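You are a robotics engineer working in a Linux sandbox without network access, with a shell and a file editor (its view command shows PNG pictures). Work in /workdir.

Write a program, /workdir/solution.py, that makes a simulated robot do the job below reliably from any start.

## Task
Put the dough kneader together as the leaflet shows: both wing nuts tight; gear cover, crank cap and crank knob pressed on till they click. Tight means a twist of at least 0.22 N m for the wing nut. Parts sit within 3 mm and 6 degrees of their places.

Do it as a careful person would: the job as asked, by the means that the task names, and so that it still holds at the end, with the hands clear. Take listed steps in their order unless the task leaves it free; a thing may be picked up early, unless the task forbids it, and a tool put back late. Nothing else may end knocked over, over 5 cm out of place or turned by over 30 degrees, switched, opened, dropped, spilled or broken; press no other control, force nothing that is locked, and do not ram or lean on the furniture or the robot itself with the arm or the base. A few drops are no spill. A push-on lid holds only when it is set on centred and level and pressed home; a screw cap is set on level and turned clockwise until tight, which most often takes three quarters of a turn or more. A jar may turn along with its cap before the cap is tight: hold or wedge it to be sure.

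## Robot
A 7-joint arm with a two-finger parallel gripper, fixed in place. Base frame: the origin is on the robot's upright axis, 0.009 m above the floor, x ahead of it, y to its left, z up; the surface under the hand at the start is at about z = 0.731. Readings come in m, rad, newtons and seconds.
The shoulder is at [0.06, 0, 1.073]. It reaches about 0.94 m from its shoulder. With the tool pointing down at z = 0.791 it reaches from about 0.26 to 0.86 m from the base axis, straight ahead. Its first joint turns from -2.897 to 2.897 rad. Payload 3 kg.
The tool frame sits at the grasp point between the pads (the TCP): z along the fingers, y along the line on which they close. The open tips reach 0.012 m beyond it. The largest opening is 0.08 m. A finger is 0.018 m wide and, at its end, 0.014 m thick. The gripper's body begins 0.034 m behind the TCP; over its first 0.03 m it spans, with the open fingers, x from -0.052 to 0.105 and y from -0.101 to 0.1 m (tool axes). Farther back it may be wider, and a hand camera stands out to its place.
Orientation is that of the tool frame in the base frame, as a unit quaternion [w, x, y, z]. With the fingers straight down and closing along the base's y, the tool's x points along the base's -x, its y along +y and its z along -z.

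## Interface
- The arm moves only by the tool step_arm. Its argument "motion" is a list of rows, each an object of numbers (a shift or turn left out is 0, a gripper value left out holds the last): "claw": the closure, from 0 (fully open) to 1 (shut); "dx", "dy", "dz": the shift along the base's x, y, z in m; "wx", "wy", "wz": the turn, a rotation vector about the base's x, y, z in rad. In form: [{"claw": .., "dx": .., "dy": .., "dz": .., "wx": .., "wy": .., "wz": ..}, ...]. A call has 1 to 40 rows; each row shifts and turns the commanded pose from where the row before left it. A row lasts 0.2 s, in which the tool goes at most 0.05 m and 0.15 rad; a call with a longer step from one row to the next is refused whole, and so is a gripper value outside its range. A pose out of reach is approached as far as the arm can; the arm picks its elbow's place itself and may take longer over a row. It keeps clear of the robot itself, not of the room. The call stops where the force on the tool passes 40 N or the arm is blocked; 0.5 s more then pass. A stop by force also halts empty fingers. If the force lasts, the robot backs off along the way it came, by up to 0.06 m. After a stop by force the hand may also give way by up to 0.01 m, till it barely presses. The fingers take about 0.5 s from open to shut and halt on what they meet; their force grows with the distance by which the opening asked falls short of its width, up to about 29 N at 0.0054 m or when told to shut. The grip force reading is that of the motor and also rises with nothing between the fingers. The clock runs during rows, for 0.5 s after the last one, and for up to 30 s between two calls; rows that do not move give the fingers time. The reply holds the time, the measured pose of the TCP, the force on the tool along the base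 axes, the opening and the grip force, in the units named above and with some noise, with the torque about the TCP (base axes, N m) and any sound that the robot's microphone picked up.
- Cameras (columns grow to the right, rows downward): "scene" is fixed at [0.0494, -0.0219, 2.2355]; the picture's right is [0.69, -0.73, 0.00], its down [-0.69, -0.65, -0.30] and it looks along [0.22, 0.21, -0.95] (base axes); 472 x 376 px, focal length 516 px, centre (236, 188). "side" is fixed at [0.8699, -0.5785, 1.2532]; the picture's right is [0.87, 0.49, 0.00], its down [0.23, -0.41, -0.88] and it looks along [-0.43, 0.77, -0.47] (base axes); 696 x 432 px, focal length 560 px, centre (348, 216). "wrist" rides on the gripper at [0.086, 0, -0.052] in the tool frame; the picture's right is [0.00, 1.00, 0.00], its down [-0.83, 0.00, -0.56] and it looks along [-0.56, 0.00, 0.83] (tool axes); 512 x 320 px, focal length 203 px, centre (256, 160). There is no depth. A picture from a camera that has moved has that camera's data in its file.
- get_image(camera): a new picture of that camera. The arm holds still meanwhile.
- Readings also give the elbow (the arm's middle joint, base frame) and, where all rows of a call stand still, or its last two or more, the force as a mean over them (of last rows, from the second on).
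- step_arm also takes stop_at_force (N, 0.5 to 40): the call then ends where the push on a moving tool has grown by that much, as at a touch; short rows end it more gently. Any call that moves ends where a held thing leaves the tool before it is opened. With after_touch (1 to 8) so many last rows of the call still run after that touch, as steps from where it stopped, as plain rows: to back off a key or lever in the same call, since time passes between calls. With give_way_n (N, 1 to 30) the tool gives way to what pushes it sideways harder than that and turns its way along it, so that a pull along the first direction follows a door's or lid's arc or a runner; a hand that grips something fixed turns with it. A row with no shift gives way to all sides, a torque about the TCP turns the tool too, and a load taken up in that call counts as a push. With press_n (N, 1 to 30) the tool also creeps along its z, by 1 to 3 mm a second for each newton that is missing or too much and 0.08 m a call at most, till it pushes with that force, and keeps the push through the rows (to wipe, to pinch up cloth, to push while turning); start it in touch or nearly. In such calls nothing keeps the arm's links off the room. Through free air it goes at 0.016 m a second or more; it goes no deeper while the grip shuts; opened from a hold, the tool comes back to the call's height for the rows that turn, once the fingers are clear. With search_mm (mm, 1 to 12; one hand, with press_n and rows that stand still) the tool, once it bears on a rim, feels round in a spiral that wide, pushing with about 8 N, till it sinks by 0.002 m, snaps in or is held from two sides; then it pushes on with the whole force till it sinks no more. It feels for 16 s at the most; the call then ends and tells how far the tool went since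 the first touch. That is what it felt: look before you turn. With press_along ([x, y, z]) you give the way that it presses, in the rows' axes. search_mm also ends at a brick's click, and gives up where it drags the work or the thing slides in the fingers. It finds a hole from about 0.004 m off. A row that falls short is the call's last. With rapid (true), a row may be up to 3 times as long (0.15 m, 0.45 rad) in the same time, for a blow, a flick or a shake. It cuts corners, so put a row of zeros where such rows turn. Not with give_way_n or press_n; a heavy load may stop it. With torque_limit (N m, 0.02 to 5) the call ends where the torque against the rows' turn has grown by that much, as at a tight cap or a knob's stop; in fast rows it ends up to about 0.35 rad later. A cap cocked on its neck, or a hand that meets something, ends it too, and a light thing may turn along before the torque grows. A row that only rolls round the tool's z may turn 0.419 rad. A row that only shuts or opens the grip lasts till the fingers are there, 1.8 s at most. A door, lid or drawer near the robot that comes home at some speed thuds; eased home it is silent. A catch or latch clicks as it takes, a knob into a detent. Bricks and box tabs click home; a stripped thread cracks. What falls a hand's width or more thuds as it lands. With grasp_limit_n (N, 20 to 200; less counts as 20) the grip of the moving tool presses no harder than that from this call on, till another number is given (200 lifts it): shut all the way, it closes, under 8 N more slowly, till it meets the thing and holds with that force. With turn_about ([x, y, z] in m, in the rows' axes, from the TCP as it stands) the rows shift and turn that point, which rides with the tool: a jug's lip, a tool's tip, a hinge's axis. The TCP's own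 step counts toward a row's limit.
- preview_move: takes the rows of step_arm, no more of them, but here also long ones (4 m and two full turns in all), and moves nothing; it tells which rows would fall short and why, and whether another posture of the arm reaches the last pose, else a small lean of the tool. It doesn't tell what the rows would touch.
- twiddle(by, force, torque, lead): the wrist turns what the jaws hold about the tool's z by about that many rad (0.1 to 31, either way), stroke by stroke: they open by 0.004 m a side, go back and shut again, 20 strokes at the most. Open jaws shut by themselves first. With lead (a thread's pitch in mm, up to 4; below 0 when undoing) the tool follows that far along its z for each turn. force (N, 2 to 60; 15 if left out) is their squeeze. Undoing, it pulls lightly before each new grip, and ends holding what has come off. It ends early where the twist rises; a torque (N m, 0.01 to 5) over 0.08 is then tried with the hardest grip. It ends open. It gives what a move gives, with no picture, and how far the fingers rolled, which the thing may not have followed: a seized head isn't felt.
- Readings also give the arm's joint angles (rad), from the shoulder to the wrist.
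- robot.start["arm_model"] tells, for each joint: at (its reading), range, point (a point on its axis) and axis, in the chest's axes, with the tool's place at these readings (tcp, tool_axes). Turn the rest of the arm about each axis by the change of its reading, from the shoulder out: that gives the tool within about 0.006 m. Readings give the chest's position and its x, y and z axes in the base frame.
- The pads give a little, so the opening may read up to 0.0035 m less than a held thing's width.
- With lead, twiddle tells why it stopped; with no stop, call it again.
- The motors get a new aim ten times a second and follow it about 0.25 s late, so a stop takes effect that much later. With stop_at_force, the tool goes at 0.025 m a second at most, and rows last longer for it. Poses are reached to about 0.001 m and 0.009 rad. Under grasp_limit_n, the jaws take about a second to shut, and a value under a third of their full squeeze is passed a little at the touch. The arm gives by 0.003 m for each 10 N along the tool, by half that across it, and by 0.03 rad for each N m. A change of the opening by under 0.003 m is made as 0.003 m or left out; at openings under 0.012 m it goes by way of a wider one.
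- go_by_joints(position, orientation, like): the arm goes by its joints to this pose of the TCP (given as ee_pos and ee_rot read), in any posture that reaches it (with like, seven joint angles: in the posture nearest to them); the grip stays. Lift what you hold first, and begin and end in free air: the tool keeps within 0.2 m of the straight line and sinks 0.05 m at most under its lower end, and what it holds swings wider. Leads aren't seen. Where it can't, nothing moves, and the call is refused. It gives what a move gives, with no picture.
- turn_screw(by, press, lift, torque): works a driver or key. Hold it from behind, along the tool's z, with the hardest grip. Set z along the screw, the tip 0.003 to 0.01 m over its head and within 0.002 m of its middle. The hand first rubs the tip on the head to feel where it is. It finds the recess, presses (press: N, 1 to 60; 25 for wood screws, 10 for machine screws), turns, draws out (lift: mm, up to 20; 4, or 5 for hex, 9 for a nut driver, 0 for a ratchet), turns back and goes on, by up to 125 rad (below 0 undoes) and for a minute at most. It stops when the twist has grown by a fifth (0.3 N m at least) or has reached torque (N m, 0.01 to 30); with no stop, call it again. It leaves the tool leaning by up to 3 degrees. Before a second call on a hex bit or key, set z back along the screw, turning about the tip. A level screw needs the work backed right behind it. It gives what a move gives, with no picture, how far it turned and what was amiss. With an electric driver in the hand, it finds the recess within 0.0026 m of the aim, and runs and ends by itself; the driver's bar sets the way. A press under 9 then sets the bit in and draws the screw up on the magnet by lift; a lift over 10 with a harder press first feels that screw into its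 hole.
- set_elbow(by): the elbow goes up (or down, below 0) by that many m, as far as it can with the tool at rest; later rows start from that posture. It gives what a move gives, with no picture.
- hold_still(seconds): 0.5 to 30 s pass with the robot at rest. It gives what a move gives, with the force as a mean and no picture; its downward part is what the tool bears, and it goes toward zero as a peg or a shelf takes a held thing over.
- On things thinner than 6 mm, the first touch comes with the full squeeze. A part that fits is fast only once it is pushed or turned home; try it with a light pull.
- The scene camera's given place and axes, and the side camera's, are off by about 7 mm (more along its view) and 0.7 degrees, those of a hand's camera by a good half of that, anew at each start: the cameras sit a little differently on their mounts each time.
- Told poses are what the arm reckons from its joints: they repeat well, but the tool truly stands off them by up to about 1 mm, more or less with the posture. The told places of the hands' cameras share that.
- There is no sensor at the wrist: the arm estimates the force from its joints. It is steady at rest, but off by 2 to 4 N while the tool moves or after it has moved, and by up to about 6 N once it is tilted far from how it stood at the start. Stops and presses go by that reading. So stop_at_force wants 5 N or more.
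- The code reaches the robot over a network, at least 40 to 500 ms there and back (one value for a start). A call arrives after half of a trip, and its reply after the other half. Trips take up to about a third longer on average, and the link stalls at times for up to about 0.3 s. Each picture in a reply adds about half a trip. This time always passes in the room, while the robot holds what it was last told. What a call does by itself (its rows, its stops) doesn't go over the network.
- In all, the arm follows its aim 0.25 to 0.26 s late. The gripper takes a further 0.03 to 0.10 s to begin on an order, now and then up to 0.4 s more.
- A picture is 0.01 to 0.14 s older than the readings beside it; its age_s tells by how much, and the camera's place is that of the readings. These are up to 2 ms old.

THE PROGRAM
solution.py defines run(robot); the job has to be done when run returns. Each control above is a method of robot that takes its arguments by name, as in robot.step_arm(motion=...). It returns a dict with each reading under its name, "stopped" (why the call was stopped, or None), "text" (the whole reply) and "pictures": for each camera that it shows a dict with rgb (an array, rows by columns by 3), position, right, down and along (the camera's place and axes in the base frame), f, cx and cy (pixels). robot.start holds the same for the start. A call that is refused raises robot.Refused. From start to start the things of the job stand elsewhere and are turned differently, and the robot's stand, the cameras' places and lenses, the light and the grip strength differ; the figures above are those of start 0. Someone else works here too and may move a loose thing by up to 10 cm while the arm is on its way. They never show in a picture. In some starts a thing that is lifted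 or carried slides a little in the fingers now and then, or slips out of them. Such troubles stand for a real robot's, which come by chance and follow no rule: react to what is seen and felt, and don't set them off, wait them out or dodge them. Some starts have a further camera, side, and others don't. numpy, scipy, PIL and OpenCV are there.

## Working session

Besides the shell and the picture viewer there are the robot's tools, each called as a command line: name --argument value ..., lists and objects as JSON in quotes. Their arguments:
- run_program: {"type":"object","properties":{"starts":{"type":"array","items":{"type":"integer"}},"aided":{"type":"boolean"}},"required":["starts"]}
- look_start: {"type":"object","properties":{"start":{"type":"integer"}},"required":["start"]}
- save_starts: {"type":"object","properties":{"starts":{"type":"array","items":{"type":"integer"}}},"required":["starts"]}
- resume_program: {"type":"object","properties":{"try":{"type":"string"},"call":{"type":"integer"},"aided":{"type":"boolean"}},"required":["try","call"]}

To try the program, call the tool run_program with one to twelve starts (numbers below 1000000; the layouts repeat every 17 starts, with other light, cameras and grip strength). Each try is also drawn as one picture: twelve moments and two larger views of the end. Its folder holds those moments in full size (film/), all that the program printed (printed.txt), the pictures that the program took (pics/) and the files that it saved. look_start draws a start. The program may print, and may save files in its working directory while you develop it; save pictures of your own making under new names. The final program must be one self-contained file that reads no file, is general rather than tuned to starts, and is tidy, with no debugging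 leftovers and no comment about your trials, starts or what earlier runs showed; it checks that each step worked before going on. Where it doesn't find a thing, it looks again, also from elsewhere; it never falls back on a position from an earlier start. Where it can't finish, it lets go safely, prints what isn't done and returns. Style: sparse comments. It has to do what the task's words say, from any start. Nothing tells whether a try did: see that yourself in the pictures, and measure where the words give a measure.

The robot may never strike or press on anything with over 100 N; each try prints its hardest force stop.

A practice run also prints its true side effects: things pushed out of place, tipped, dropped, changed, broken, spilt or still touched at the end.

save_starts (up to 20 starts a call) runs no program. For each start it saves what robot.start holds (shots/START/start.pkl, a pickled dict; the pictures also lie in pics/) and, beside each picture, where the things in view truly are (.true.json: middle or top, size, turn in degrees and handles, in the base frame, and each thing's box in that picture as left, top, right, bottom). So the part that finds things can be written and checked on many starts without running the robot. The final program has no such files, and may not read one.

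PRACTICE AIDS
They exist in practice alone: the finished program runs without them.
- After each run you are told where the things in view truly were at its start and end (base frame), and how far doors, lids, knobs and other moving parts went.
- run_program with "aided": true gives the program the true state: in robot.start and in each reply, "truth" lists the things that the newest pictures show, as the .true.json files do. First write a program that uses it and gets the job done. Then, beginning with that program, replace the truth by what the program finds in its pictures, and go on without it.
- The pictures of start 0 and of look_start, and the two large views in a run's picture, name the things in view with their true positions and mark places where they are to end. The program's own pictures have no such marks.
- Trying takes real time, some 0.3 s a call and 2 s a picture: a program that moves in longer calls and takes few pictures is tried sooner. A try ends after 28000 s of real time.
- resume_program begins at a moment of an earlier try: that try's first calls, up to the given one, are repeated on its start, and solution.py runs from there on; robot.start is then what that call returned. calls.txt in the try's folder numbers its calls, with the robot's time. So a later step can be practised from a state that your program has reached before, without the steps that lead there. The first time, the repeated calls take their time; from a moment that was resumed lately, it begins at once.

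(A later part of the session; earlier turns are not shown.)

```bash
cd /workdir && ls && wc -l src/*.py tmp/r2.py tmp/r3.py dev/*.py && cat build.sh && cat src/a_base.py src/b_shapes.py
```

```text
__pycache__
build.sh
dev
pics
runs
shots
solution.py
src
start0
tmp
  105 src/a_base.py
  134 src/b_shapes.py
  114 src/c_parts.py
  184 src/d_vision.py
  135 src/e_find.py
  116 src/f_arm.py
  104 src/g_bench.py
   98 src/h_handle.py
   38 tmp/r2.py
   25 tmp/r3.py
   35 dev/ba.py
   37 dev/dv.py
   25 dev/harness.py
   33 dev/lib0.py
   25 dev/meas.py
   12 dev/mont.py
   42 dev/param.py
 1262 total
#!/bin/bash
cd /workdir; if [ -n "$1" ]; then cat src/*.py dev/harness.py "$@" > solution.py; else cat src/*.py > solution.py; fi; python3 -m py_compile solution.py && wc -l solution.py
"""Assembles the dough kneader, steering by the hand camera and by touch."""
import cv2
import numpy as np
from scipy.ndimage import maximum_filter
from scipy.spatial.transform import Rotation

MM = 0.001
TURN = 2 * np.pi
UP = np.array([0.0, 0.0, 1.0])


# ---------------------------------------------------------------- poses

def vec(*values):
    return np.array(values, float)


def norm(v):
    return np.linalg.norm(v, axis=-1)


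def unit(v):
    return v / np.maximum(norm(v), 1e-12)[..., None]


def wrap(angle, period=TURN):
    return (angle + period / 2) % period - period / 2


def heading(angle):
    return vec(np.cos(angle), np.sin(angle), 0)


def pose(place=(0, 0, 0), turn=(0, 0, 0)):
    T = np.eye(4)
    T[:3, :3] = Rotation.from_rotvec(turn).as_matrix()
    T[:3, 3] = place
    return T


def shift(x=0.0, y=0.0, z=0.0):
    return pose((x, y, z))


def spin(angle):
    return pose(turn=(0, 0, angle))


def inv(T):
    return np.linalg.inv(T)


def apply(T, points):
    return points @ T[:3, :3].T + T[:3, 3]


def turn_of(T):
    return Rotation.from_matrix(T[:3, :3]).as_rotvec()


def tilt_of(T):
    """The shortest turn that takes the vertical to the frame's z."""
    axis = np.cross(UP, T[:3, 2])
    return unit(axis) * np.arctan2(norm(axis), T[2, 2])


def yaw_of(T):
    level = pose(turn=-tilt_of(T)) @ T
    return np.arctan2(level[1, 0], level[0, 0])


def alike(a, b, distance, angle):
    return norm(a[:3, 3] - b[:3, 3]) < distance and norm(turn_of(inv(a) @ b)) < angle


def standing(place, yaw=0.0, tilt=(0, 0, 0)):
    return pose(place, tilt) @ spin(yaw)


# A "hand" frame is the tool frame turned over: z up the fingers, x away from the camera.
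FLIP = pose(turn=(0, np.pi, 0))
SHOULDER = vec(0.06, 0, 1.073)
MOUNT = np.array([[0, 0.82685, 0.56243, -0.0864],
                  [1, 0, 0, 0.0017],
                  [0, 0.56243, -0.82685, 0.0537],
                  [0, 0, 0, 1]])


def bearing(place):
    return np.arctan2(place[1] - SHOULDER[1], place[0] - SHOULDER[0])


def radius(place):
    return norm(place[:2] - SHOULDER[:2])


def leaning(place, yaw, lean):
    """A hand whose fingers point ahead by the angle lean."""
    return standing(place, yaw) @ pose(turn=(0, -lean, 0))


def viewing(target, yaw, lean, distance):
    return leaning(target, yaw, lean) @ pose(-MOUNT[:3, 3] - MOUNT[:3, 2] * distance)


# ---------------------------------------------------------------- shapes (given in mm)

def polygon(r, sides, phase=0.0):
    angles = phase + np.arange(sides) * TURN / sides
    return r * np.c_[np.cos(angles), np.sin(angles)]


def hexagon(flats):
    return polygon(flats / np.sqrt(3), 6, np.pi / 6)


def rectangle(x0, x1, half):
    return np.array([(x0, -half), (x1, -half), (x1, half), (x0, half)], float)


def cog(count, flank, phase=0.0):
    tooth = [complex(r, -w) for r, w in flank] + [complex(r, w) for r, w in flank[::-1]]
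    rim = np.outer(np.exp(1j * (phase + np.arange(count) * TURN / count)), tooth).ravel()
    return np.c_[rim.real, rim.imag]


def at_height(outline, z):
    return np.c_[outline, np.full(len(outline), z)]


class Shape:
    """Edge points, round walls and hiding faces of a rigid thing."""

    def __init__(self, step):
        self.step = step * MM
        self.points, self.tangents = np.zeros((0, 3)), np.zeros((0, 3))
        self.walls, self.faces = np.zeros((0, 5)), np.zeros((0, 3, 3))
        self.cloud = np.zeros((0, 3))

    def _between(self, a, b, step):
        count = max(1, int(round(norm(b - a) / step)))
        return a + np.outer((np.arange(count) + 0.5) / count, b - a)

    def _edge(self, a, b):
        points = self._between(a, b, self.step)
        self.points = np.r_[self.points, points]
        self.tangents = np.r_[self.tangents, np.tile(unit(b - a), (len(points), 1))]

    def _skin(self, rings, capped=True):
        for low, high in zip(rings, rings[1:]):
            self.cloud = np.vstack([self.cloud] + [self._between(a, b, 4 * MM) for a, b in zip(low, high)])
        for ring in rings:
            self.cloud = np.vstack([self.cloud, ring] + [self._between(a, b, 4 * MM) for a, b in
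                                                         zip(ring, np.roll(ring, -1, 0)) if norm(b - a) > 5 * MM])
        if capped:
            rings = [rings[0] * 0 + rings[0].mean(0)] + rings + [rings[-1] * 0 + rings[-1].mean(0)]
        for a, d in zip(rings, rings[1:]):
            b, c = np.roll(a, -1, 0), np.roll(d, -1, 0)
            self.faces = np.r_[self.faces, np.stack([a, b, c], 1), np.stack([a, c, d], 1)]
        normals = np.cross(self.faces[:, 1] - self.faces[:, 0], self.faces[:, 2] - self.faces[:, 0])
        solid = norm(normals) > 1e-9
        self.faces, self.normals = self.faces[solid], unit(normals[solid])
        self.bounds = np.array([self.cloud.min(0), self.cloud.max(0)])

    def line(self, ring):
        for a, b in zip(ring * MM, np.roll(ring * MM, -1, 0)):
            self._edge(a, b)
        return self

    def circle(self, r, z, x=0.0):
        count = max(14, int(TURN * r * MM / self.step))
        return self.line(at_height(polygon(r / np.cos(np.pi / count), count) + (x, 0), z))

    def socket(self, z):
        return self.line(at_height(hexagon(10.3), z))

    def lathe(self, *profile, x=0.0, sides=16):
        """Profile points are (r, z); a third entry marks a bend that shows no edge."""
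        for r, z, *smooth in profile:
            if not smooth:
                self.circle(r, z, x)
        corners = np.array([p[:2] for p in profile]) * MM
        for a, b in zip(corners, corners[1:]):
            if b[1] > a[1]:
                rz = self._between(a, b, self.step)
                slope = (b[0] - a[0]) / (b[1] - a[1])
                self.walls = np.r_[self.walls, [(x * MM, 0, z, r, slope) for r, z in rz]]
        self._skin([at_height(polygon(r, sides) + (x * MM, 0), z) for r, z in corners])
        return self

    def loft(self, *rings):
        for ring in rings:
            self.line(ring)
        rings = [ring * MM for ring in rings]
        ways = unit(np.roll(rings[0], -1, 0) - rings[0])
        for k in np.flatnonzero((ways * np.roll(ways, 1, 0)).sum(1) < 0.7):
            for low, high in zip(rings, rings[1:]):
                self._edge(low[k], high[k])
        self._skin(rings)
        return self

    def prism(self, outline, z0, z1):
        return self.loft(at_height(outline, z0), at_height(outline, z1))

    def fin(self, outline, thickness, start=(0, 0), angle=0.0):
        """An upright plate; its outline is (distance from start, z)."""
        T = standing((*start, 0), angle)
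        return self.loft(*[apply(T, np.array([(x, y, z) for x, z in outline]))
                           for y in (thickness / 2, -thickness / 2)])

    def hides(self, points, eye):
        rays = (points - eye).astype(np.float32)
        spans = (self.bounds - eye)[:, None] / (rays + 1e-9)
        if not (spans.min(0).max(1) < np.minimum(spans.max(0).min(1), 1)).any():
            return np.zeros(len(points), bool)
        faces = self.faces[((self.faces[:, 0] - eye) * self.normals).sum(1) < -1e-5] - eye
        blend = np.linalg.inv(faces).astype(np.float32)
        a, b, c = (rays @ blend[:, :, k].T for k in range(3))
        behind = a + b + c > 1 + (0.4 * MM / norm(rays))[:, None]
        return (behind & (np.minimum(np.minimum(a, b), c) > -1e-4)).any(1)

    def edges(self, eye, most):
        """Points and tangents of the edges and outlines seen from eye."""
        way = eye - self.walls[:, :3]
        r, slope = self.walls[:, 3], self.walls[:, 4]
        cosine = (r + slope * way[:, 2]) / np.maximum(norm(way[:, :2]), 1e-6)
        has = abs(cosine) < 1
        points, tangents = [self.points], [self.tangents]
        for side in (-1, 1):
            angle = np.arctan2(way[has, 1], way[has, 0]) + side * np.arccos(cosine[has])
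            out = np.c_[np.cos(angle), np.sin(angle), 0 * angle]
            points.append(self.walls[has, :3] + out * r[has, None])
            tangents.append(unit(out * slope[has, None] + UP))
        stride = 1 + sum(map(len, points)) // most
        points, tangents = np.vstack(points)[::stride], np.vstack(tangents)[::stride]
        seen = ~self.hides(points, eye)
        return points[seen], tangents[seen]
```

```bash
cd /workdir && cat src/c_parts.py src/d_vision.py
```

```text
POST_X, PIN_X, ROD_X, DRIPPER_X, CRANK_ARM = 120, 33, -56, 76, 64
DECK = 20
BRIDGE_TOP = 133
POST_TOP = 142.6


def post_shape(shape, x):
    return shape.lathe((4, DECK), (4, 129), (4, POST_TOP - 2), (3, POST_TOP), x=x)


def base_shape():
    quarter = np.array([(139.7, 39.7), (137, 47.5), (130.5, 54), (66, 82), (55, 84.7)])
    half = np.r_[quarter, quarter[::-1] * (-1, 1)]
    shape = Shape(3).prism(np.r_[half, -half], 4, DECK - 0.7)
    shape.lathe((62.4, DECK), (62.4, 24.3), (56.4, 24.3), (56.4, DECK), sides=32)
    return post_shape(post_shape(shape, POST_X), -POST_X)


def bridge_shape():
    shape = Shape(2.5).prism(rectangle(-135, 135, 29), 0, 8).lathe((3.9, 8), (3.9, 28), (3, 29.5), x=PIN_X)
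    for x, r in ((-POST_X, 4.6), (ROD_X, 4.5), (0, 10), (DRIPPER_X, 6), (POST_X, 4.6)):
        shape.circle(r, 8, x)
    return shape


def bowl_shape():
    shape = Shape(3).lathe((55, 0), (55, 6, 0), (70.8, 6), (84.5, 90.4), (82, 90.4), (69.3, 10), sides=40)
    return shape.lathe((3, 10), (3, 25), (2, 26))


def shaft_shape():
    rings = [at_height(hexagon(flats), z) for flats, z in ((10, 24), (10, 127), (7.4, 130))]
    return Shape(1).lathe((11, 0), (11, 24)).loft(*rings)


def blade_shape():
    shape = Shape(1.2).lathe((11, 20.5), (11, 49.5)).socket(49.5).socket(20.5)
    for angle in np.arange(3) * TURN / 3 - 0.015:
        shape.fin([(11, 0.3), (35.3, 0.3), (35.3, 28.3), (11, 28.3)], 4, angle=angle)
        shape.fin([(0, 0.3), (21, 0.3), (23.8, 3), (23.8, 19), (21, 21.8), (0, 28.3)], 4,
                  35.3 * heading(angle)[:2], angle + 0.49)
    return shape


def nut_shape():
    shape = Shape(0.7).lathe((7.9, 0), (7.9, 9.8)).circle(4.3, 9.8).circle(4.3, 0)
    for angle in (0, np.pi):
        shape.fin([(7.5, 1), (14, 4.7), (17.8, 12.5), (17.5, 15.8), (13.8, 17.9), (10.7, 17.3), (7.5, 11.2)], 3.7,
                  angle=angle)
    return shape


def gear_shape():
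    shape = Shape(1).prism(cog(22, [(19.7, 1.8), (22, 1.3), (24, 0.5)]), 0, 8)
    return shape.lathe((11, 8), (11, 18)).socket(18).socket(0)


def pinion_shape():
    shape = Shape(0.7).prism(cog(10, [(7.5, 1.2), (10, 1.3), (12, 0.5)], TURN / 20), 0, 16)
    return shape.lathe((7.4, 16), (7.4, 35)).prism(hexagon(10), 35, 48).lathe((3.5, 48), (3.5, 56), (2.7, 57))


def crank_shape():
    shape = Shape(0.9).lathe((11, 0), (11, 13)).socket(13).socket(0).prism(rectangle(8, CRANK_ARM, 7), 0, 8)
    return shape.lathe((7.5, 0), (7.5, 8), (4, 8), (4, 26), (3, 27), x=CRANK_ARM)


SHAPES = dict(
    base=base_shape(), post=post_shape(Shape(1), 0), bridge=bridge_shape(), bowl=bowl_shape(), shaft=shaft_shape(),
    blade=blade_shape(), nut=nut_shape(), gear=gear_shape(), pinion=pinion_shape(), crank=crank_shape(),
    sleeve=Shape(1.2).lathe((9.9, 0), (9.9, 105)).circle(4.5, 105).circle(4.5, 0),
    washer=Shape(0.6).lathe((8, 0), (8, 1.6)).circle(4.3, 1.6).circle(4.3, 0),
    bush=Shape(0.8).lathe((9.5, 0), (9.7, 8), (13, 8), (13, 16)).circle(6, 16).circle(6, 0),
    cover=Shape(1.5).prism(rectangle(-29.6, 51, 28.9), 0, 31.5).circle(8, 31.5, PIN_X),
    dripper=Shape(1).lathe((3.7, 0), (5.5, 4, 0), (5.5, 17.5), (17, 17.5), (17.5, 44), (16.3, 44), (16, 19, 0), sides=24),
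    rod=Shape(1).lathe((4, 0), (4, 65.5), (9, 65.5), (9, 79), (7, 81)),
    knob=Shape(1).lathe((9.5, 0), (9.9, 8.3, 0), (12.8, 19.3, 0), (13, 28.2, 0), (9, 33.9)),
    cap=Shape(0.7).lathe((9, 0), (9, 8.5), (6, 12)),
)


class Kind:
    """period: the turn that leaves it alike (0 if round). spots: balls (x, z, r) that show its tint."""

    def __init__(self, name, tint, period, spots, floors=(0, 8), typical=0.82):
        self.name, self.shape, self.tint, self.period = name, SHAPES[name], tint, period
        self.spots = np.array([(x, 0, z) for x, z, _ in spots]) * MM
        self.blob = np.mean([r for _, _, r in spots]) * MM
        self.middle = self.spots.mean(0)
        self.typical = typical
        self.floors = np.array(floors) * MM
        self.size = norm(self.shape.cloud - self.middle).max()
        self.span = norm((self.shape.cloud - self.middle)[:, :2]).max()


KINDS = {kind.name: kind for kind in (
    Kind("base", "red", np.pi, [(0, 19, 80)], (-30, -20, -10, 0, 10, 20, 30)),
    Kind("bridge", "white", TURN, [(0, 8, 28)], (0, 8, 20), 0.9),
    Kind("bowl", "steel", 0, [(0, 80, 70)], typical=0.75),
    Kind("cover", "red", TURN, [(11, 20, 26)], typical=0.9),
    Kind("sleeve", "black", 0, [(0, 20, 8), (0, 60, 8), (0, 95, 8)]),
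    Kind("dripper", "blue", 0, [(0, 32, 14)], (0, 8, 16)),
    Kind("gear", "white", TURN / 22, [(0, 8, 20)], typical=0.52),
    Kind("blade", "white", TURN / 3, [(0, 36, 11)], typical=0.75),
    Kind("crank", "white", TURN, [(32, 6, 7)]),
    Kind("knob", "black", 0, [(0, 22, 11)]),
    Kind("bush", "brass", 0, [(0, 12, 11)]),
    Kind("cap", "red", 0, [(0, 7, 7)]),
    Kind("nut", "brass", np.pi, [(0, 8, 8)], typical=0.64),
    Kind("rod", "black", 0, [(0, 73, 7)], typical=0.7),
    Kind("shaft", "steel", TURN / 6, [(0, 22, 8), (0, 60, 5), (0, 95, 5), (0, 126, 5)], typical=0.76),
    Kind("pinion", "steel", TURN / 10, [(0, 14, 10), (0, 40, 6)], typical=0.5),
    Kind("washer", "steel", 0, [(0, 1, 7)], (0, 8, 16)),
)}
# ---------------------------------------------------------------- pictures and fitting

SLOPE_UNIT = np.float32(1 / 32)


def box_corners(low, high):
    return np.array([(x, y, z) for x in (low[0], high[0]) for y in (low[1], high[1]) for z in (low[2], high[2])])


def finger_boxes(opening):
    """Boxes (hand frame) round the pads and fingers."""
    half = opening / 2 / MM
    one = [((-9.5, half - 0.5, -12), (9.5, half + 14.5, 9)), ((-10.5, half + 2, 9), (10.5, half + 21, 20)),
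           ((-11, half, 20), (11, half + 27, 45))]
    other = [((a[0], -b[1], a[2]), (b[0], -a[1], b[2])) for a, b in one]
    return np.array(one + other) * MM


def sample(image, uv):
    flat = uv.reshape(-1, 1, 2) if uv.ndim == 2 else uv
    values = cv2.remap(image, flat.astype(np.float32), None, cv2.INTER_LINEAR)
    return values[:, 0] if uv.ndim == 2 else values


class View:
    """A picture with its camera; correction is shared by all pictures of one camera."""

    def __init__(self, picture, correction, opening=None):
        axes = np.c_[picture["right"], picture["down"], picture["along"]]
        self.told = pose(picture["position"], Rotation.from_matrix(axes).as_rotvec())
        self.hand = self.told @ inv(MOUNT)
        self.correction, self.f = correction, picture["f"]
        self.centre = vec(picture["cx"], picture["cy"]) - 0.5
        self.rgb = np.ascontiguousarray(picture["rgb"], np.uint8)
        self.free = np.zeros(self.rgb.shape[:2], np.uint8)
        self.free[3:-3, 3:-3] = 255
        self.covers, self.tints, self._shadows = [], {}, {}
        r, g, b = cv2.split(self.rgb.astype(np.float32))
        image = cv2.GaussianBlur(cv2.merge([(r + g + b) / 3, (r - g) * 0.7, ((r + g) / 2 - b) * 0.6]), (0, 0), 0.6)
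        self.slopes = [cv2.Scharr(image, cv2.CV_32F, 1 - k, k).astype(np.int16) for k in (0, 1)]
        if opening is not None:
            self.free[-14:] = 0
            for low, high in finger_boxes(opening):
                uv = self.project(apply(self.hand, box_corners(low - 0.7 * MM, high + 0.7 * MM)))
                cv2.fillConvexPoly(self.free, cv2.convexHull(np.round(uv).astype(np.int32)), 0)

    @property
    def camera(self):
        return self.told @ self.correction

    def unexplained(self):
        """The free pixels that show no known thing."""
        mask = self.free.copy()
        for shape, T in self.covers:
            if T.tobytes() not in self._shadows:
                self._shadows[T.tobytes()] = np.flatnonzero(cv2.dilate(silhouette(self, [(shape, T)]), np.ones((3, 3))))
            mask.flat[self._shadows[T.tobytes()]] = 0
        return mask

    def project(self, points):
        local = apply(inv(self.camera), points)
        return local[..., :2] / np.maximum(local[..., 2:], 0.005) * self.f + self.centre

    def on_level(self, uv, z):
        camera = self.camera
        rays = np.c_[(uv - self.centre) / self.f, np.ones(len(uv))] @ camera[:3, :3].T
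        return camera[:3, 3] + rays * ((z - camera[2, 3]) / np.minimum(rays[:, 2:], -1e-3))


class Outline:
    """The edges of a shape that one view shows."""
    WEAK = 2.5

    def __init__(self, shape, T, view, most=2000):
        self.view = view
        eye = view.camera[:3, 3]
        points, tangents = shape.edges(apply(inv(T), eye), most)
        world = apply(T, points)
        keep = sample(view.free, view.project(world)) == 255 if len(points) else np.zeros(0, bool)
        for other, place in view.covers:
            if keep.any():
                keep[keep] = ~other.hides(apply(inv(place), world[keep]), apply(inv(place), eye))
        self.points, self.tangents = points[keep], tangents[keep]

    def draw(self, T):
        uv = self.view.project(apply(T, self.points))
        way = self.view.project(apply(T, self.points + self.tangents * 1e-4)) - uv
        length = norm(way)
        return uv, unit(way)[:, ::-1] * (1, -1), length / max(length.max(), 1e-9)

    def strength(self, uv, normals):
        """Gradient across the edge, and from 0 to 1 how much it looks like one."""
        gx, gy = (sample(slope, uv) * SLOPE_UNIT for slope in self.view.slopes)
        nx, ny = normals[..., :1].astype(np.float32), normals[..., 1:].astype(np.float32)
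        across, along = ((gx * nx + gy * ny) ** 2).sum(-1), ((gy * nx - gx * ny) ** 2).sum(-1)
        return np.sqrt(across), across / (across + 4 * along + self.WEAK ** 2)

    def support(self, T):
        uv, normals, weight = self.draw(T)
        return (self.strength(uv, normals)[1] * weight).sum(), weight.sum()

    def search(self, T, reach):
        self.uv, self.normals, self.weight = self.draw(T)
        steps = np.arange(-np.ceil(reach) - 1, np.ceil(reach) + 1.5)
        slope, quality = self.strength(self.uv[:, None] + steps[:, None] * self.normals[:, None], self.normals[:, None])
        before, here, after = slope[:, :-2], slope[:, 1:-1], slope[:, 2:]
        peak = (here > before) & (here >= after)
        self.offsets = steps[1:-1] + peak * 0.5 * (after - before) / np.maximum(2 * here - before - after, 1e-6)
        self.quality = quality[:, 1:-1] * peak

    def pull(self, T, sigma):
        """Jacobians for the shape's and the camera's twist, residuals and weights."""
        relative = inv(self.view.camera) @ T
        local = apply(relative, self.points)
        flat = local[:, :2] / local[:, 2:]
        moved = ((flat * self.view.f + self.view.centre - self.uv) * self.normals).sum(1)
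        gaps = self.offsets - moved[:, None]
        votes = self.quality * np.exp(-0.5 * (gaps / sigma) ** 2)
        total = votes.sum(1) + 1e-9
        grade = np.c_[self.normals, -(self.normals * flat).sum(1)] * self.view.f / local[:, 2:]
        own = grade @ relative[:3, :3]
        return (np.c_[own, np.cross(self.points, own)], -np.c_[grade, np.cross(local, grade)],
                (votes * gaps).sum(1) / total, self.weight * total / (total + 0.25))


def outlines(shape, T, views):
    return [line for line in (Outline(shape, T, view) for view in views) if len(line.points) > 5]


def match(lines, T):
    """From 0 to 1: how much of the expected edges the pictures show."""
    found, expected = np.sum([(0, 1e-6)] + [line.support(T) for line in lines], 0)
    return found / expected


def fit(shape, T, views, slack, sigmas=(2.5, 1.5, 1.0, 0.7), about=None):
    """Moves T till the edges agree. slack is the doubt (mm, degrees) along the axes of the frame about."""
    pivot = np.eye(4) if about is None else inv(T) @ about
    carry = np.kron(np.eye(2), pivot[:3, :3])
    carry[:3, 3:] = np.cross(pivot[:3, 3], pivot[:3, :3].T).T
    prior = 1 / (vec(*slack) * np.repeat((MM, np.pi / 180), 3) + 1e-7) ** 2
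    first, lines = T @ pivot, []
    for stage, sigma in enumerate(sigmas):
        if stage % 2 == 0:
            lines = outlines(shape, T, views)
        for line in lines:
            line.search(T, 2.5 * sigma)
        for _ in range(4):
            drift = inv(first) @ T @ pivot
            H, g = np.diag(prior), -prior * np.r_[drift[:3, 3], turn_of(drift)]
            for line in lines:
                J, _, gap, weight = line.pull(T, sigma)
                J, weight = J @ carry, weight * 0.2 / sigma ** 2
                H, g = H + (J.T * weight) @ J / 1.5, g + J.T @ (weight * gap)
            step = np.linalg.solve(H, g)
            T = T @ pivot @ pose(step[:3], step[3:]) @ inv(pivot)
    return T, match(lines, T)


def calibrate(correction, groups, sigmas):
    """Fits the camera's seat together with level things, given as [shape, pose, views]; both in place."""
    size = 6 + 6 * len(groups)
    for sigma in sigmas:
        prior = sigma ** 2 * np.r_[np.full(3, 2e5), np.full(3, 1e5), np.tile((1, 1, 1, 1e9, 1e9, 1), len(groups))]
        lines = [outlines(*group) for group in groups]
        for group, its_lines in zip(groups, lines):
            for line in its_lines:
                line.search(group[1], 2.5 * sigma)
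        for _ in range(5):
            H, g = np.diag(prior), np.zeros(size)
            g[:6] = -prior[:6] * np.r_[correction[:3, 3], turn_of(correction)]
            for k, its_lines in enumerate(lines):
                index = np.r_[6 * k + 6:6 * k + 12, 0:6]
                for line in its_lines:
                    own, seat, gap, weight = line.pull(groups[k][1], sigma)
                    J = np.c_[own, seat]
                    H[np.ix_(index, index)] += (J.T * weight) @ J
                    g[index] += J.T @ (weight * gap)
            steps = 1.5 * np.linalg.solve(H, g).reshape(-1, 2, 3)
            correction[:] = correction @ pose(*steps[0])
            for group, step in zip(groups, steps[1:]):
                group[1] = group[1] @ pose(*step)
```

```bash
cd /workdir && cat src/e_find.py src/f_arm.py
```

```text
# ---------------------------------------------------------------- searching pictures

def ramp(values, low, high):
    return np.clip((values - low) / (high - low), 0, 1)


def tint_map(view, tint):
    """From 0 to 1 for each pixel: how well its colour agrees with the tint."""
    if tint not in view.tints:
        r, g, b = cv2.split(np.log(cv2.GaussianBlur(view.rgb, (0, 0), 0.6) + np.float32(8)))
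        warm, yellow, light = r - g, g - b, np.maximum(np.maximum(r, g), b) - np.median(g[::4, ::4])
        if tint == "red":
            agrees = ramp(warm - yellow, 0.15, 0.35) * ramp(warm, 0.2, 0.45)
        elif tint == "brass":
            agrees = ramp(yellow - warm, 0.15, 0.35) * ramp(yellow, 0.3, 0.5)
        elif tint == "blue":
            agrees = ramp(-yellow, 0.05, 0.25) * ramp(-warm, 0.15, 0.35)
        elif tint == "black":
            agrees = ramp(-light, -0.3, 0.5) * ramp(-np.hypot(warm - 0.06, yellow - 0.06) - 0.2 * light, -0.24, -0.1)
        elif tint == "edgy":
            agrees = ramp(cv2.GaussianBlur(np.sqrt(sum(((slope * SLOPE_UNIT) ** 2).sum(-1) for slope in view.slopes)).clip(0, 20), (0, 0), 2.2), 2, 8)
        else:
            agrees = ramp(-np.hypot(warm - 0.06, 0.7 * (yellow - 0.08)), -0.22, -0.1)
            agrees = agrees * ramp(light, -0.3, 0.2) if tint == "white" else 0.3 + 0.7 * agrees
        view.tints[tint] = (agrees * 255).astype(np.uint8)
    return view.tints[tint] / np.float32(255)


def silhouette(view, placed):
    mask = np.zeros_like(view.free)
    for shape, T in placed:
        faces = apply(T, shape.faces)
        ahead = (apply(inv(view.camera), faces)[..., 2] > 0.02).all(1)
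        for face in np.round(view.project(faces[ahead]) * 8).astype(np.int32):
            cv2.fillConvexPoly(mask, face, 255, cv2.LINE_8, 3)
    return mask


def worth(view, points):
    """How well the view shows these places: near and steep is best."""
    way = view.camera[:3, 3] - points
    return (sample(view.free, view.project(points)) == 255) * np.maximum(way[..., 2], 0) / norm(way) ** 3


def best_views(views, kind, place, count):
    around = place + at_height(polygon(kind.span, 6), 0)
    merits = [worth(view, np.r_[around, [place]]).sum() for view in views]
    return [views[k] for k in np.argsort(merits)[::-1][:count] if merits[k] > 0]


def likely_places(kind, views, grid, heights):
    """The places of a level grid above which the kind's tint shows in all views, best first."""
    cell = norm(grid[0, 1] - grid[0, 0])
    total, weights = np.zeros((2, len(heights)) + grid.shape[:2])
    for view in views:
        agrees, unexplained = tint_map(view, kind.tint), view.unexplained()
        if kind.tint in ("white", "steel", "black") and kind.blob < 25 * MM:
            agrees = agrees * tint_map(view, "edgy")
        for k, height in enumerate(heights):
            uv = view.project(grid + UP * height)
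            known = sample(unexplained, uv) < 128
            weight = worth(view, grid + UP * height) * np.where(known, 0.2, 1)
            share = cv2.GaussianBlur(sample(agrees, uv) * ~known, (0, 0), 0.5 * kind.blob / cell)
            total[k] += weight * np.sqrt(share)
            weights[k] += weight
    shares = (total / (weights + 3)) ** 2
    blobs = [share - cv2.GaussianBlur(share, (0, 0), 1.5 * kind.span / cell) for share in shares]
    merit = np.prod(np.maximum(blobs, 0), 0) ** (1 / len(heights))
    peaks = (merit == maximum_filter(merit, int(2 * kind.blob / cell) + 3)) & (merit > 0.02)
    peaks &= norm(grid[..., :2] - SHOULDER[:2]) < 0.97
    return grid[peaks][np.argsort(-merit[peaks])]


def edge_maps(view, low, high, slop):
    """For eight directions: whether an edge lies within slop pixels, in a window of the picture."""
    gx, gy = (slope[low[1]:high[1], low[0]:high[0]] * SLOPE_UNIT for slope in view.slopes)
    xx, xy, yy = ((a * b).sum(-1) for a, b in ((gx, gx), (gx, gy), (gy, gy)))
    maps = []
    for angle in np.arange(8) * np.pi / 8:
        c, s = np.float32(heading(angle)[:2])
        across = xx * c * c + 2 * xy * c * s + yy * s * s
        quality = across / (4 * (xx + yy) - 3 * across + 16)
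        maps.append(cv2.GaussianBlur(cv2.dilate(quality, np.ones((2 * int(slop) + 1,) * 2)), (0, 0), 0.4 + slop / 2))
    maps = np.array(maps)
    return maps - 0.5 * maps.mean(0)


def scan(kind, poses, shifts, views, slop):
    """Tries every pose at every shift and gives each pose at its best shift, best first."""
    totals, counts = np.zeros((len(poses), len(shifts))), np.full(len(poses), 8.0)
    middle = apply(poses[0], kind.middle)
    room = box_corners(middle + shifts.min(0) - kind.size, middle + shifts.max(0) + kind.size)
    for view in views:
        corners = np.clip(view.project(room), 0, view.free.shape[::-1]).astype(int)
        low, high = corners.min(0), corners.max(0)
        if (high - low).min() < 6:
            continue
        maps = edge_maps(view, low, high, slop * view.f / norm(view.camera[:3, 3] - middle))
        for k, T in enumerate(poses):
            line = Outline(kind.shape, T, view, most=140)
            if len(line.points) > 5:
                _, normals, weight = line.draw(T)
                ways = np.round(np.arctan2(normals[:, 1], normals[:, 0]) * 8 / np.pi).astype(int) % 8
                uv = view.project(apply(T, line.points) + shifts[:, None])
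                uv = np.clip(uv - low + 0.5, 0, high - low - 1).astype(int)
                totals[k] += maps[ways, uv[..., 1], uv[..., 0]] @ weight
                counts[k] += weight.sum()
    return [pose(shifts[totals[k].argmax()]) @ poses[k] for k in np.argsort(-totals.max(1) / counts)]


def tint_share(kind, T, views):
    masks = [(silhouette(view, [(kind.shape, T)]) & view.free) > 0 for view in views]
    return sum(tint_map(view, kind.tint)[mask].sum() for view, mask in zip(views, masks)) / (np.sum(masks) + 1)


def identify(kind, place, views, rest=np.eye(4)):
    """The best pose of the kind near a place on the table, and its merit."""
    rest = pose(-apply(rest, kind.middle) * (1, 1, 0)) @ rest
    views = best_views(views, kind, place + apply(rest, kind.middle), 4)
    span = norm(apply(rest, kind.shape.cloud)[:, :2]).max()
    step = max(span / 14, 1.3 * MM)
    period = kind.period if abs(rest[2, 2]) > 0.99 else TURN
    turns = max(1, int(np.ceil(period * span / step / 2.5)))
    poses = [standing(place, k * period / turns) @ rest for k in range(turns)]
    across = np.arange(-10, 11) * step
    shifts = np.array([(x, y, z) for x in across for y in across for z in kind.floors])
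    tries = []
    for T in scan(kind, poses, shifts, views, step / 2)[:2]:
        about = pose(apply(T, kind.middle))
        T, _ = fit(kind.shape, T, views, (15, 15, 9, 2, 2, 15), np.linspace(1.5 + step / 2 / MM, 1.5, 2 + int(step / 2 / MM)), about)
        tries.append(fit(kind.shape, T, views, (4, 4, 3, 3, 3, 9), (1.5, 1, 0.7, 0.7), about))
    T, edges = max(tries, key=lambda result: result[1])
    return T, edges / kind.typical * ramp(tint_share(kind, T, views), -0.2, 0.35)


# ---------------------------------------------------------------- the arm

class Trouble(Exception):
    """A step did not go as planned."""


def roll_of(T):
    """The hand's yaw against the arm's bearing, on the side that the last joint can take."""
    return 0.785 + wrap(yaw_of(T) - bearing(T[:3, 3]) - 0.785)


def wrist_of(T):
    """About where the forearm ends."""
    flange = apply(T, UP * 0.207)
    ahead = unit(flange - SHOULDER)
    return flange - 0.088 * unit(ahead - T[:3, 2] * (ahead @ T[:3, 2]))


def in_reach(T):
    return -1.8 < roll_of(T) < 3.35 and 0.22 < norm(wrist_of(T) - SHOULDER) < 0.712


def hand_boxes(opening):
    body = [((-36, -102, 34), (36, 102, 110)), ((-106, -46, 34), (53, 46, 110)), ((-62, -62, 110), (62, 62, 300))]
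    return np.r_[finger_boxes(opening), np.array(body) * MM]


def at_level(T, z):
    return shift(z=z - T[2, 3]) @ T


def straight(start, end, stride, turn=0.12):
    way, axis = end[:3, 3] - start[:3, 3], turn_of(inv(start) @ end)
    count = int(np.ceil(max(norm(way) / stride, norm(axis) / turn, 1)))
    return [pose(way * part) @ start @ pose(turn=axis * part) for part in np.arange(1, count + 1) / count]


def swing(start, end, stride, turn):
    """A path round the robot's upright axis."""
    a, b = (np.r_[radius(T[:3, 3]), bearing(T[:3, 3]), T[2, 3], bearing(T[:3, 3]) + roll_of(T), tilt_of(T)]
            for T in (start, end))
    way = b - a
    count = int(np.ceil(max(norm(way[:3] * (1, max(a[0], b[0]), 1)) / stride, norm(way[3:]) / turn, 1)))
    return [standing(SHOULDER * (1, 1, 0) + c[0] * heading(c[1]) + UP * c[2], c[3], c[4:])
            for c in a + np.outer(np.arange(1, count + 1) / count, way)]


class Arm:
    """hand is where the hand is, aim where it was told to be."""

    def __init__(self, robot):
        self.robot, self.seat = robot, np.eye(4)
        self.read(robot.start)
        self.aim = self.hand

    def read(self, reply):
        self.reply, self.text, self.stopped = reply, reply.get("text", ""), reply.get("stopped")
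        self.hand = pose(reply["ee_pos"], Rotation.from_quat(np.roll(reply["ee_rot"], -1)).as_rotvec()) @ FLIP
        self.force, self.torque, self.width = vec(*reply["ft_force"]), vec(*reply["ft_torque"]), reply["grip_width"]

    def rows(self, path):
        """The rows for a path, in round numbers, and the pose at which they end."""
        rows, T = [], self.aim
        for goal in path:
            way, turn = np.round(goal[:3, 3] - T[:3, 3], 4), np.round(turn_of(goal @ inv(T)), 3)
            T = pose(T[:3, 3] + way, turn) @ pose(turn=turn_of(T))
            rows.append(dict(zip(("dx", "dy", "dz", "wx", "wy", "wz"), map(float, np.r_[way, turn]))))
        return rows, T

    def follow(self, path, opening=None, **options):
        """Runs along the poses; False if the arm stopped on the way."""
        for first in range(0, len(path), 40):
            rows, self.aim = self.rows(path[first:first + 40])
            if opening is not None:
                rows[0]["claw"] = float(np.clip(1 - opening / 0.08, 0, 1))
            self.read(self.robot.step_arm(motion=rows, **options))
            if self.stopped and "line" not in self.stopped:
                self.aim = self.hand
            elif self.stopped or "press_n" in options:
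                self.aim = at_level(self.aim, self.hand[2, 3] - max(self.force[2], 0) * 0.3 * MM)
            if not alike(self.aim, self.hand, 6 * MM, 0.04):
                self.aim = self.hand
            if self.stopped:
                return False
        return True

    def trust(self, share):
        """In free air, takes part of the hand's miss as an error of the aim."""
        miss = inv(self.aim) @ self.hand
        self.aim = self.aim @ pose(share * miss[:3, 3], share * turn_of(miss))

    def line(self, T, stride=0.012, **options):
        return self.follow(straight(self.aim, T, stride) + [T], **options)

    def rise(self, height, stride=0.012, **options):
        return self.line(shift(z=height) @ self.aim, stride, **options)

    def settle(self, T, points=np.zeros((1, 3)), tolerance=0.3 * MM):
        """Brings the hand to T so that these points of it are closely in place."""
        for _ in range(5):
            if not self.follow(straight(self.aim, shift(z=2 * MM) @ T, 4 * MM) + [T] * 3, stop_at_force=12):
                return False
            self.trust(0.6)
            if norm((apply(self.hand, points) - apply(T, points))[:, :2]).max() < tolerance:
                break
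        return True

    def jaws(self, opening, **options):
        self.follow([self.aim], opening, **options)

    def look(self):
        view = View(self.robot.get_image(camera="wrist")["pictures"]["wrist"], self.seat, self.width)
        self.hand = view.hand
        return view
```

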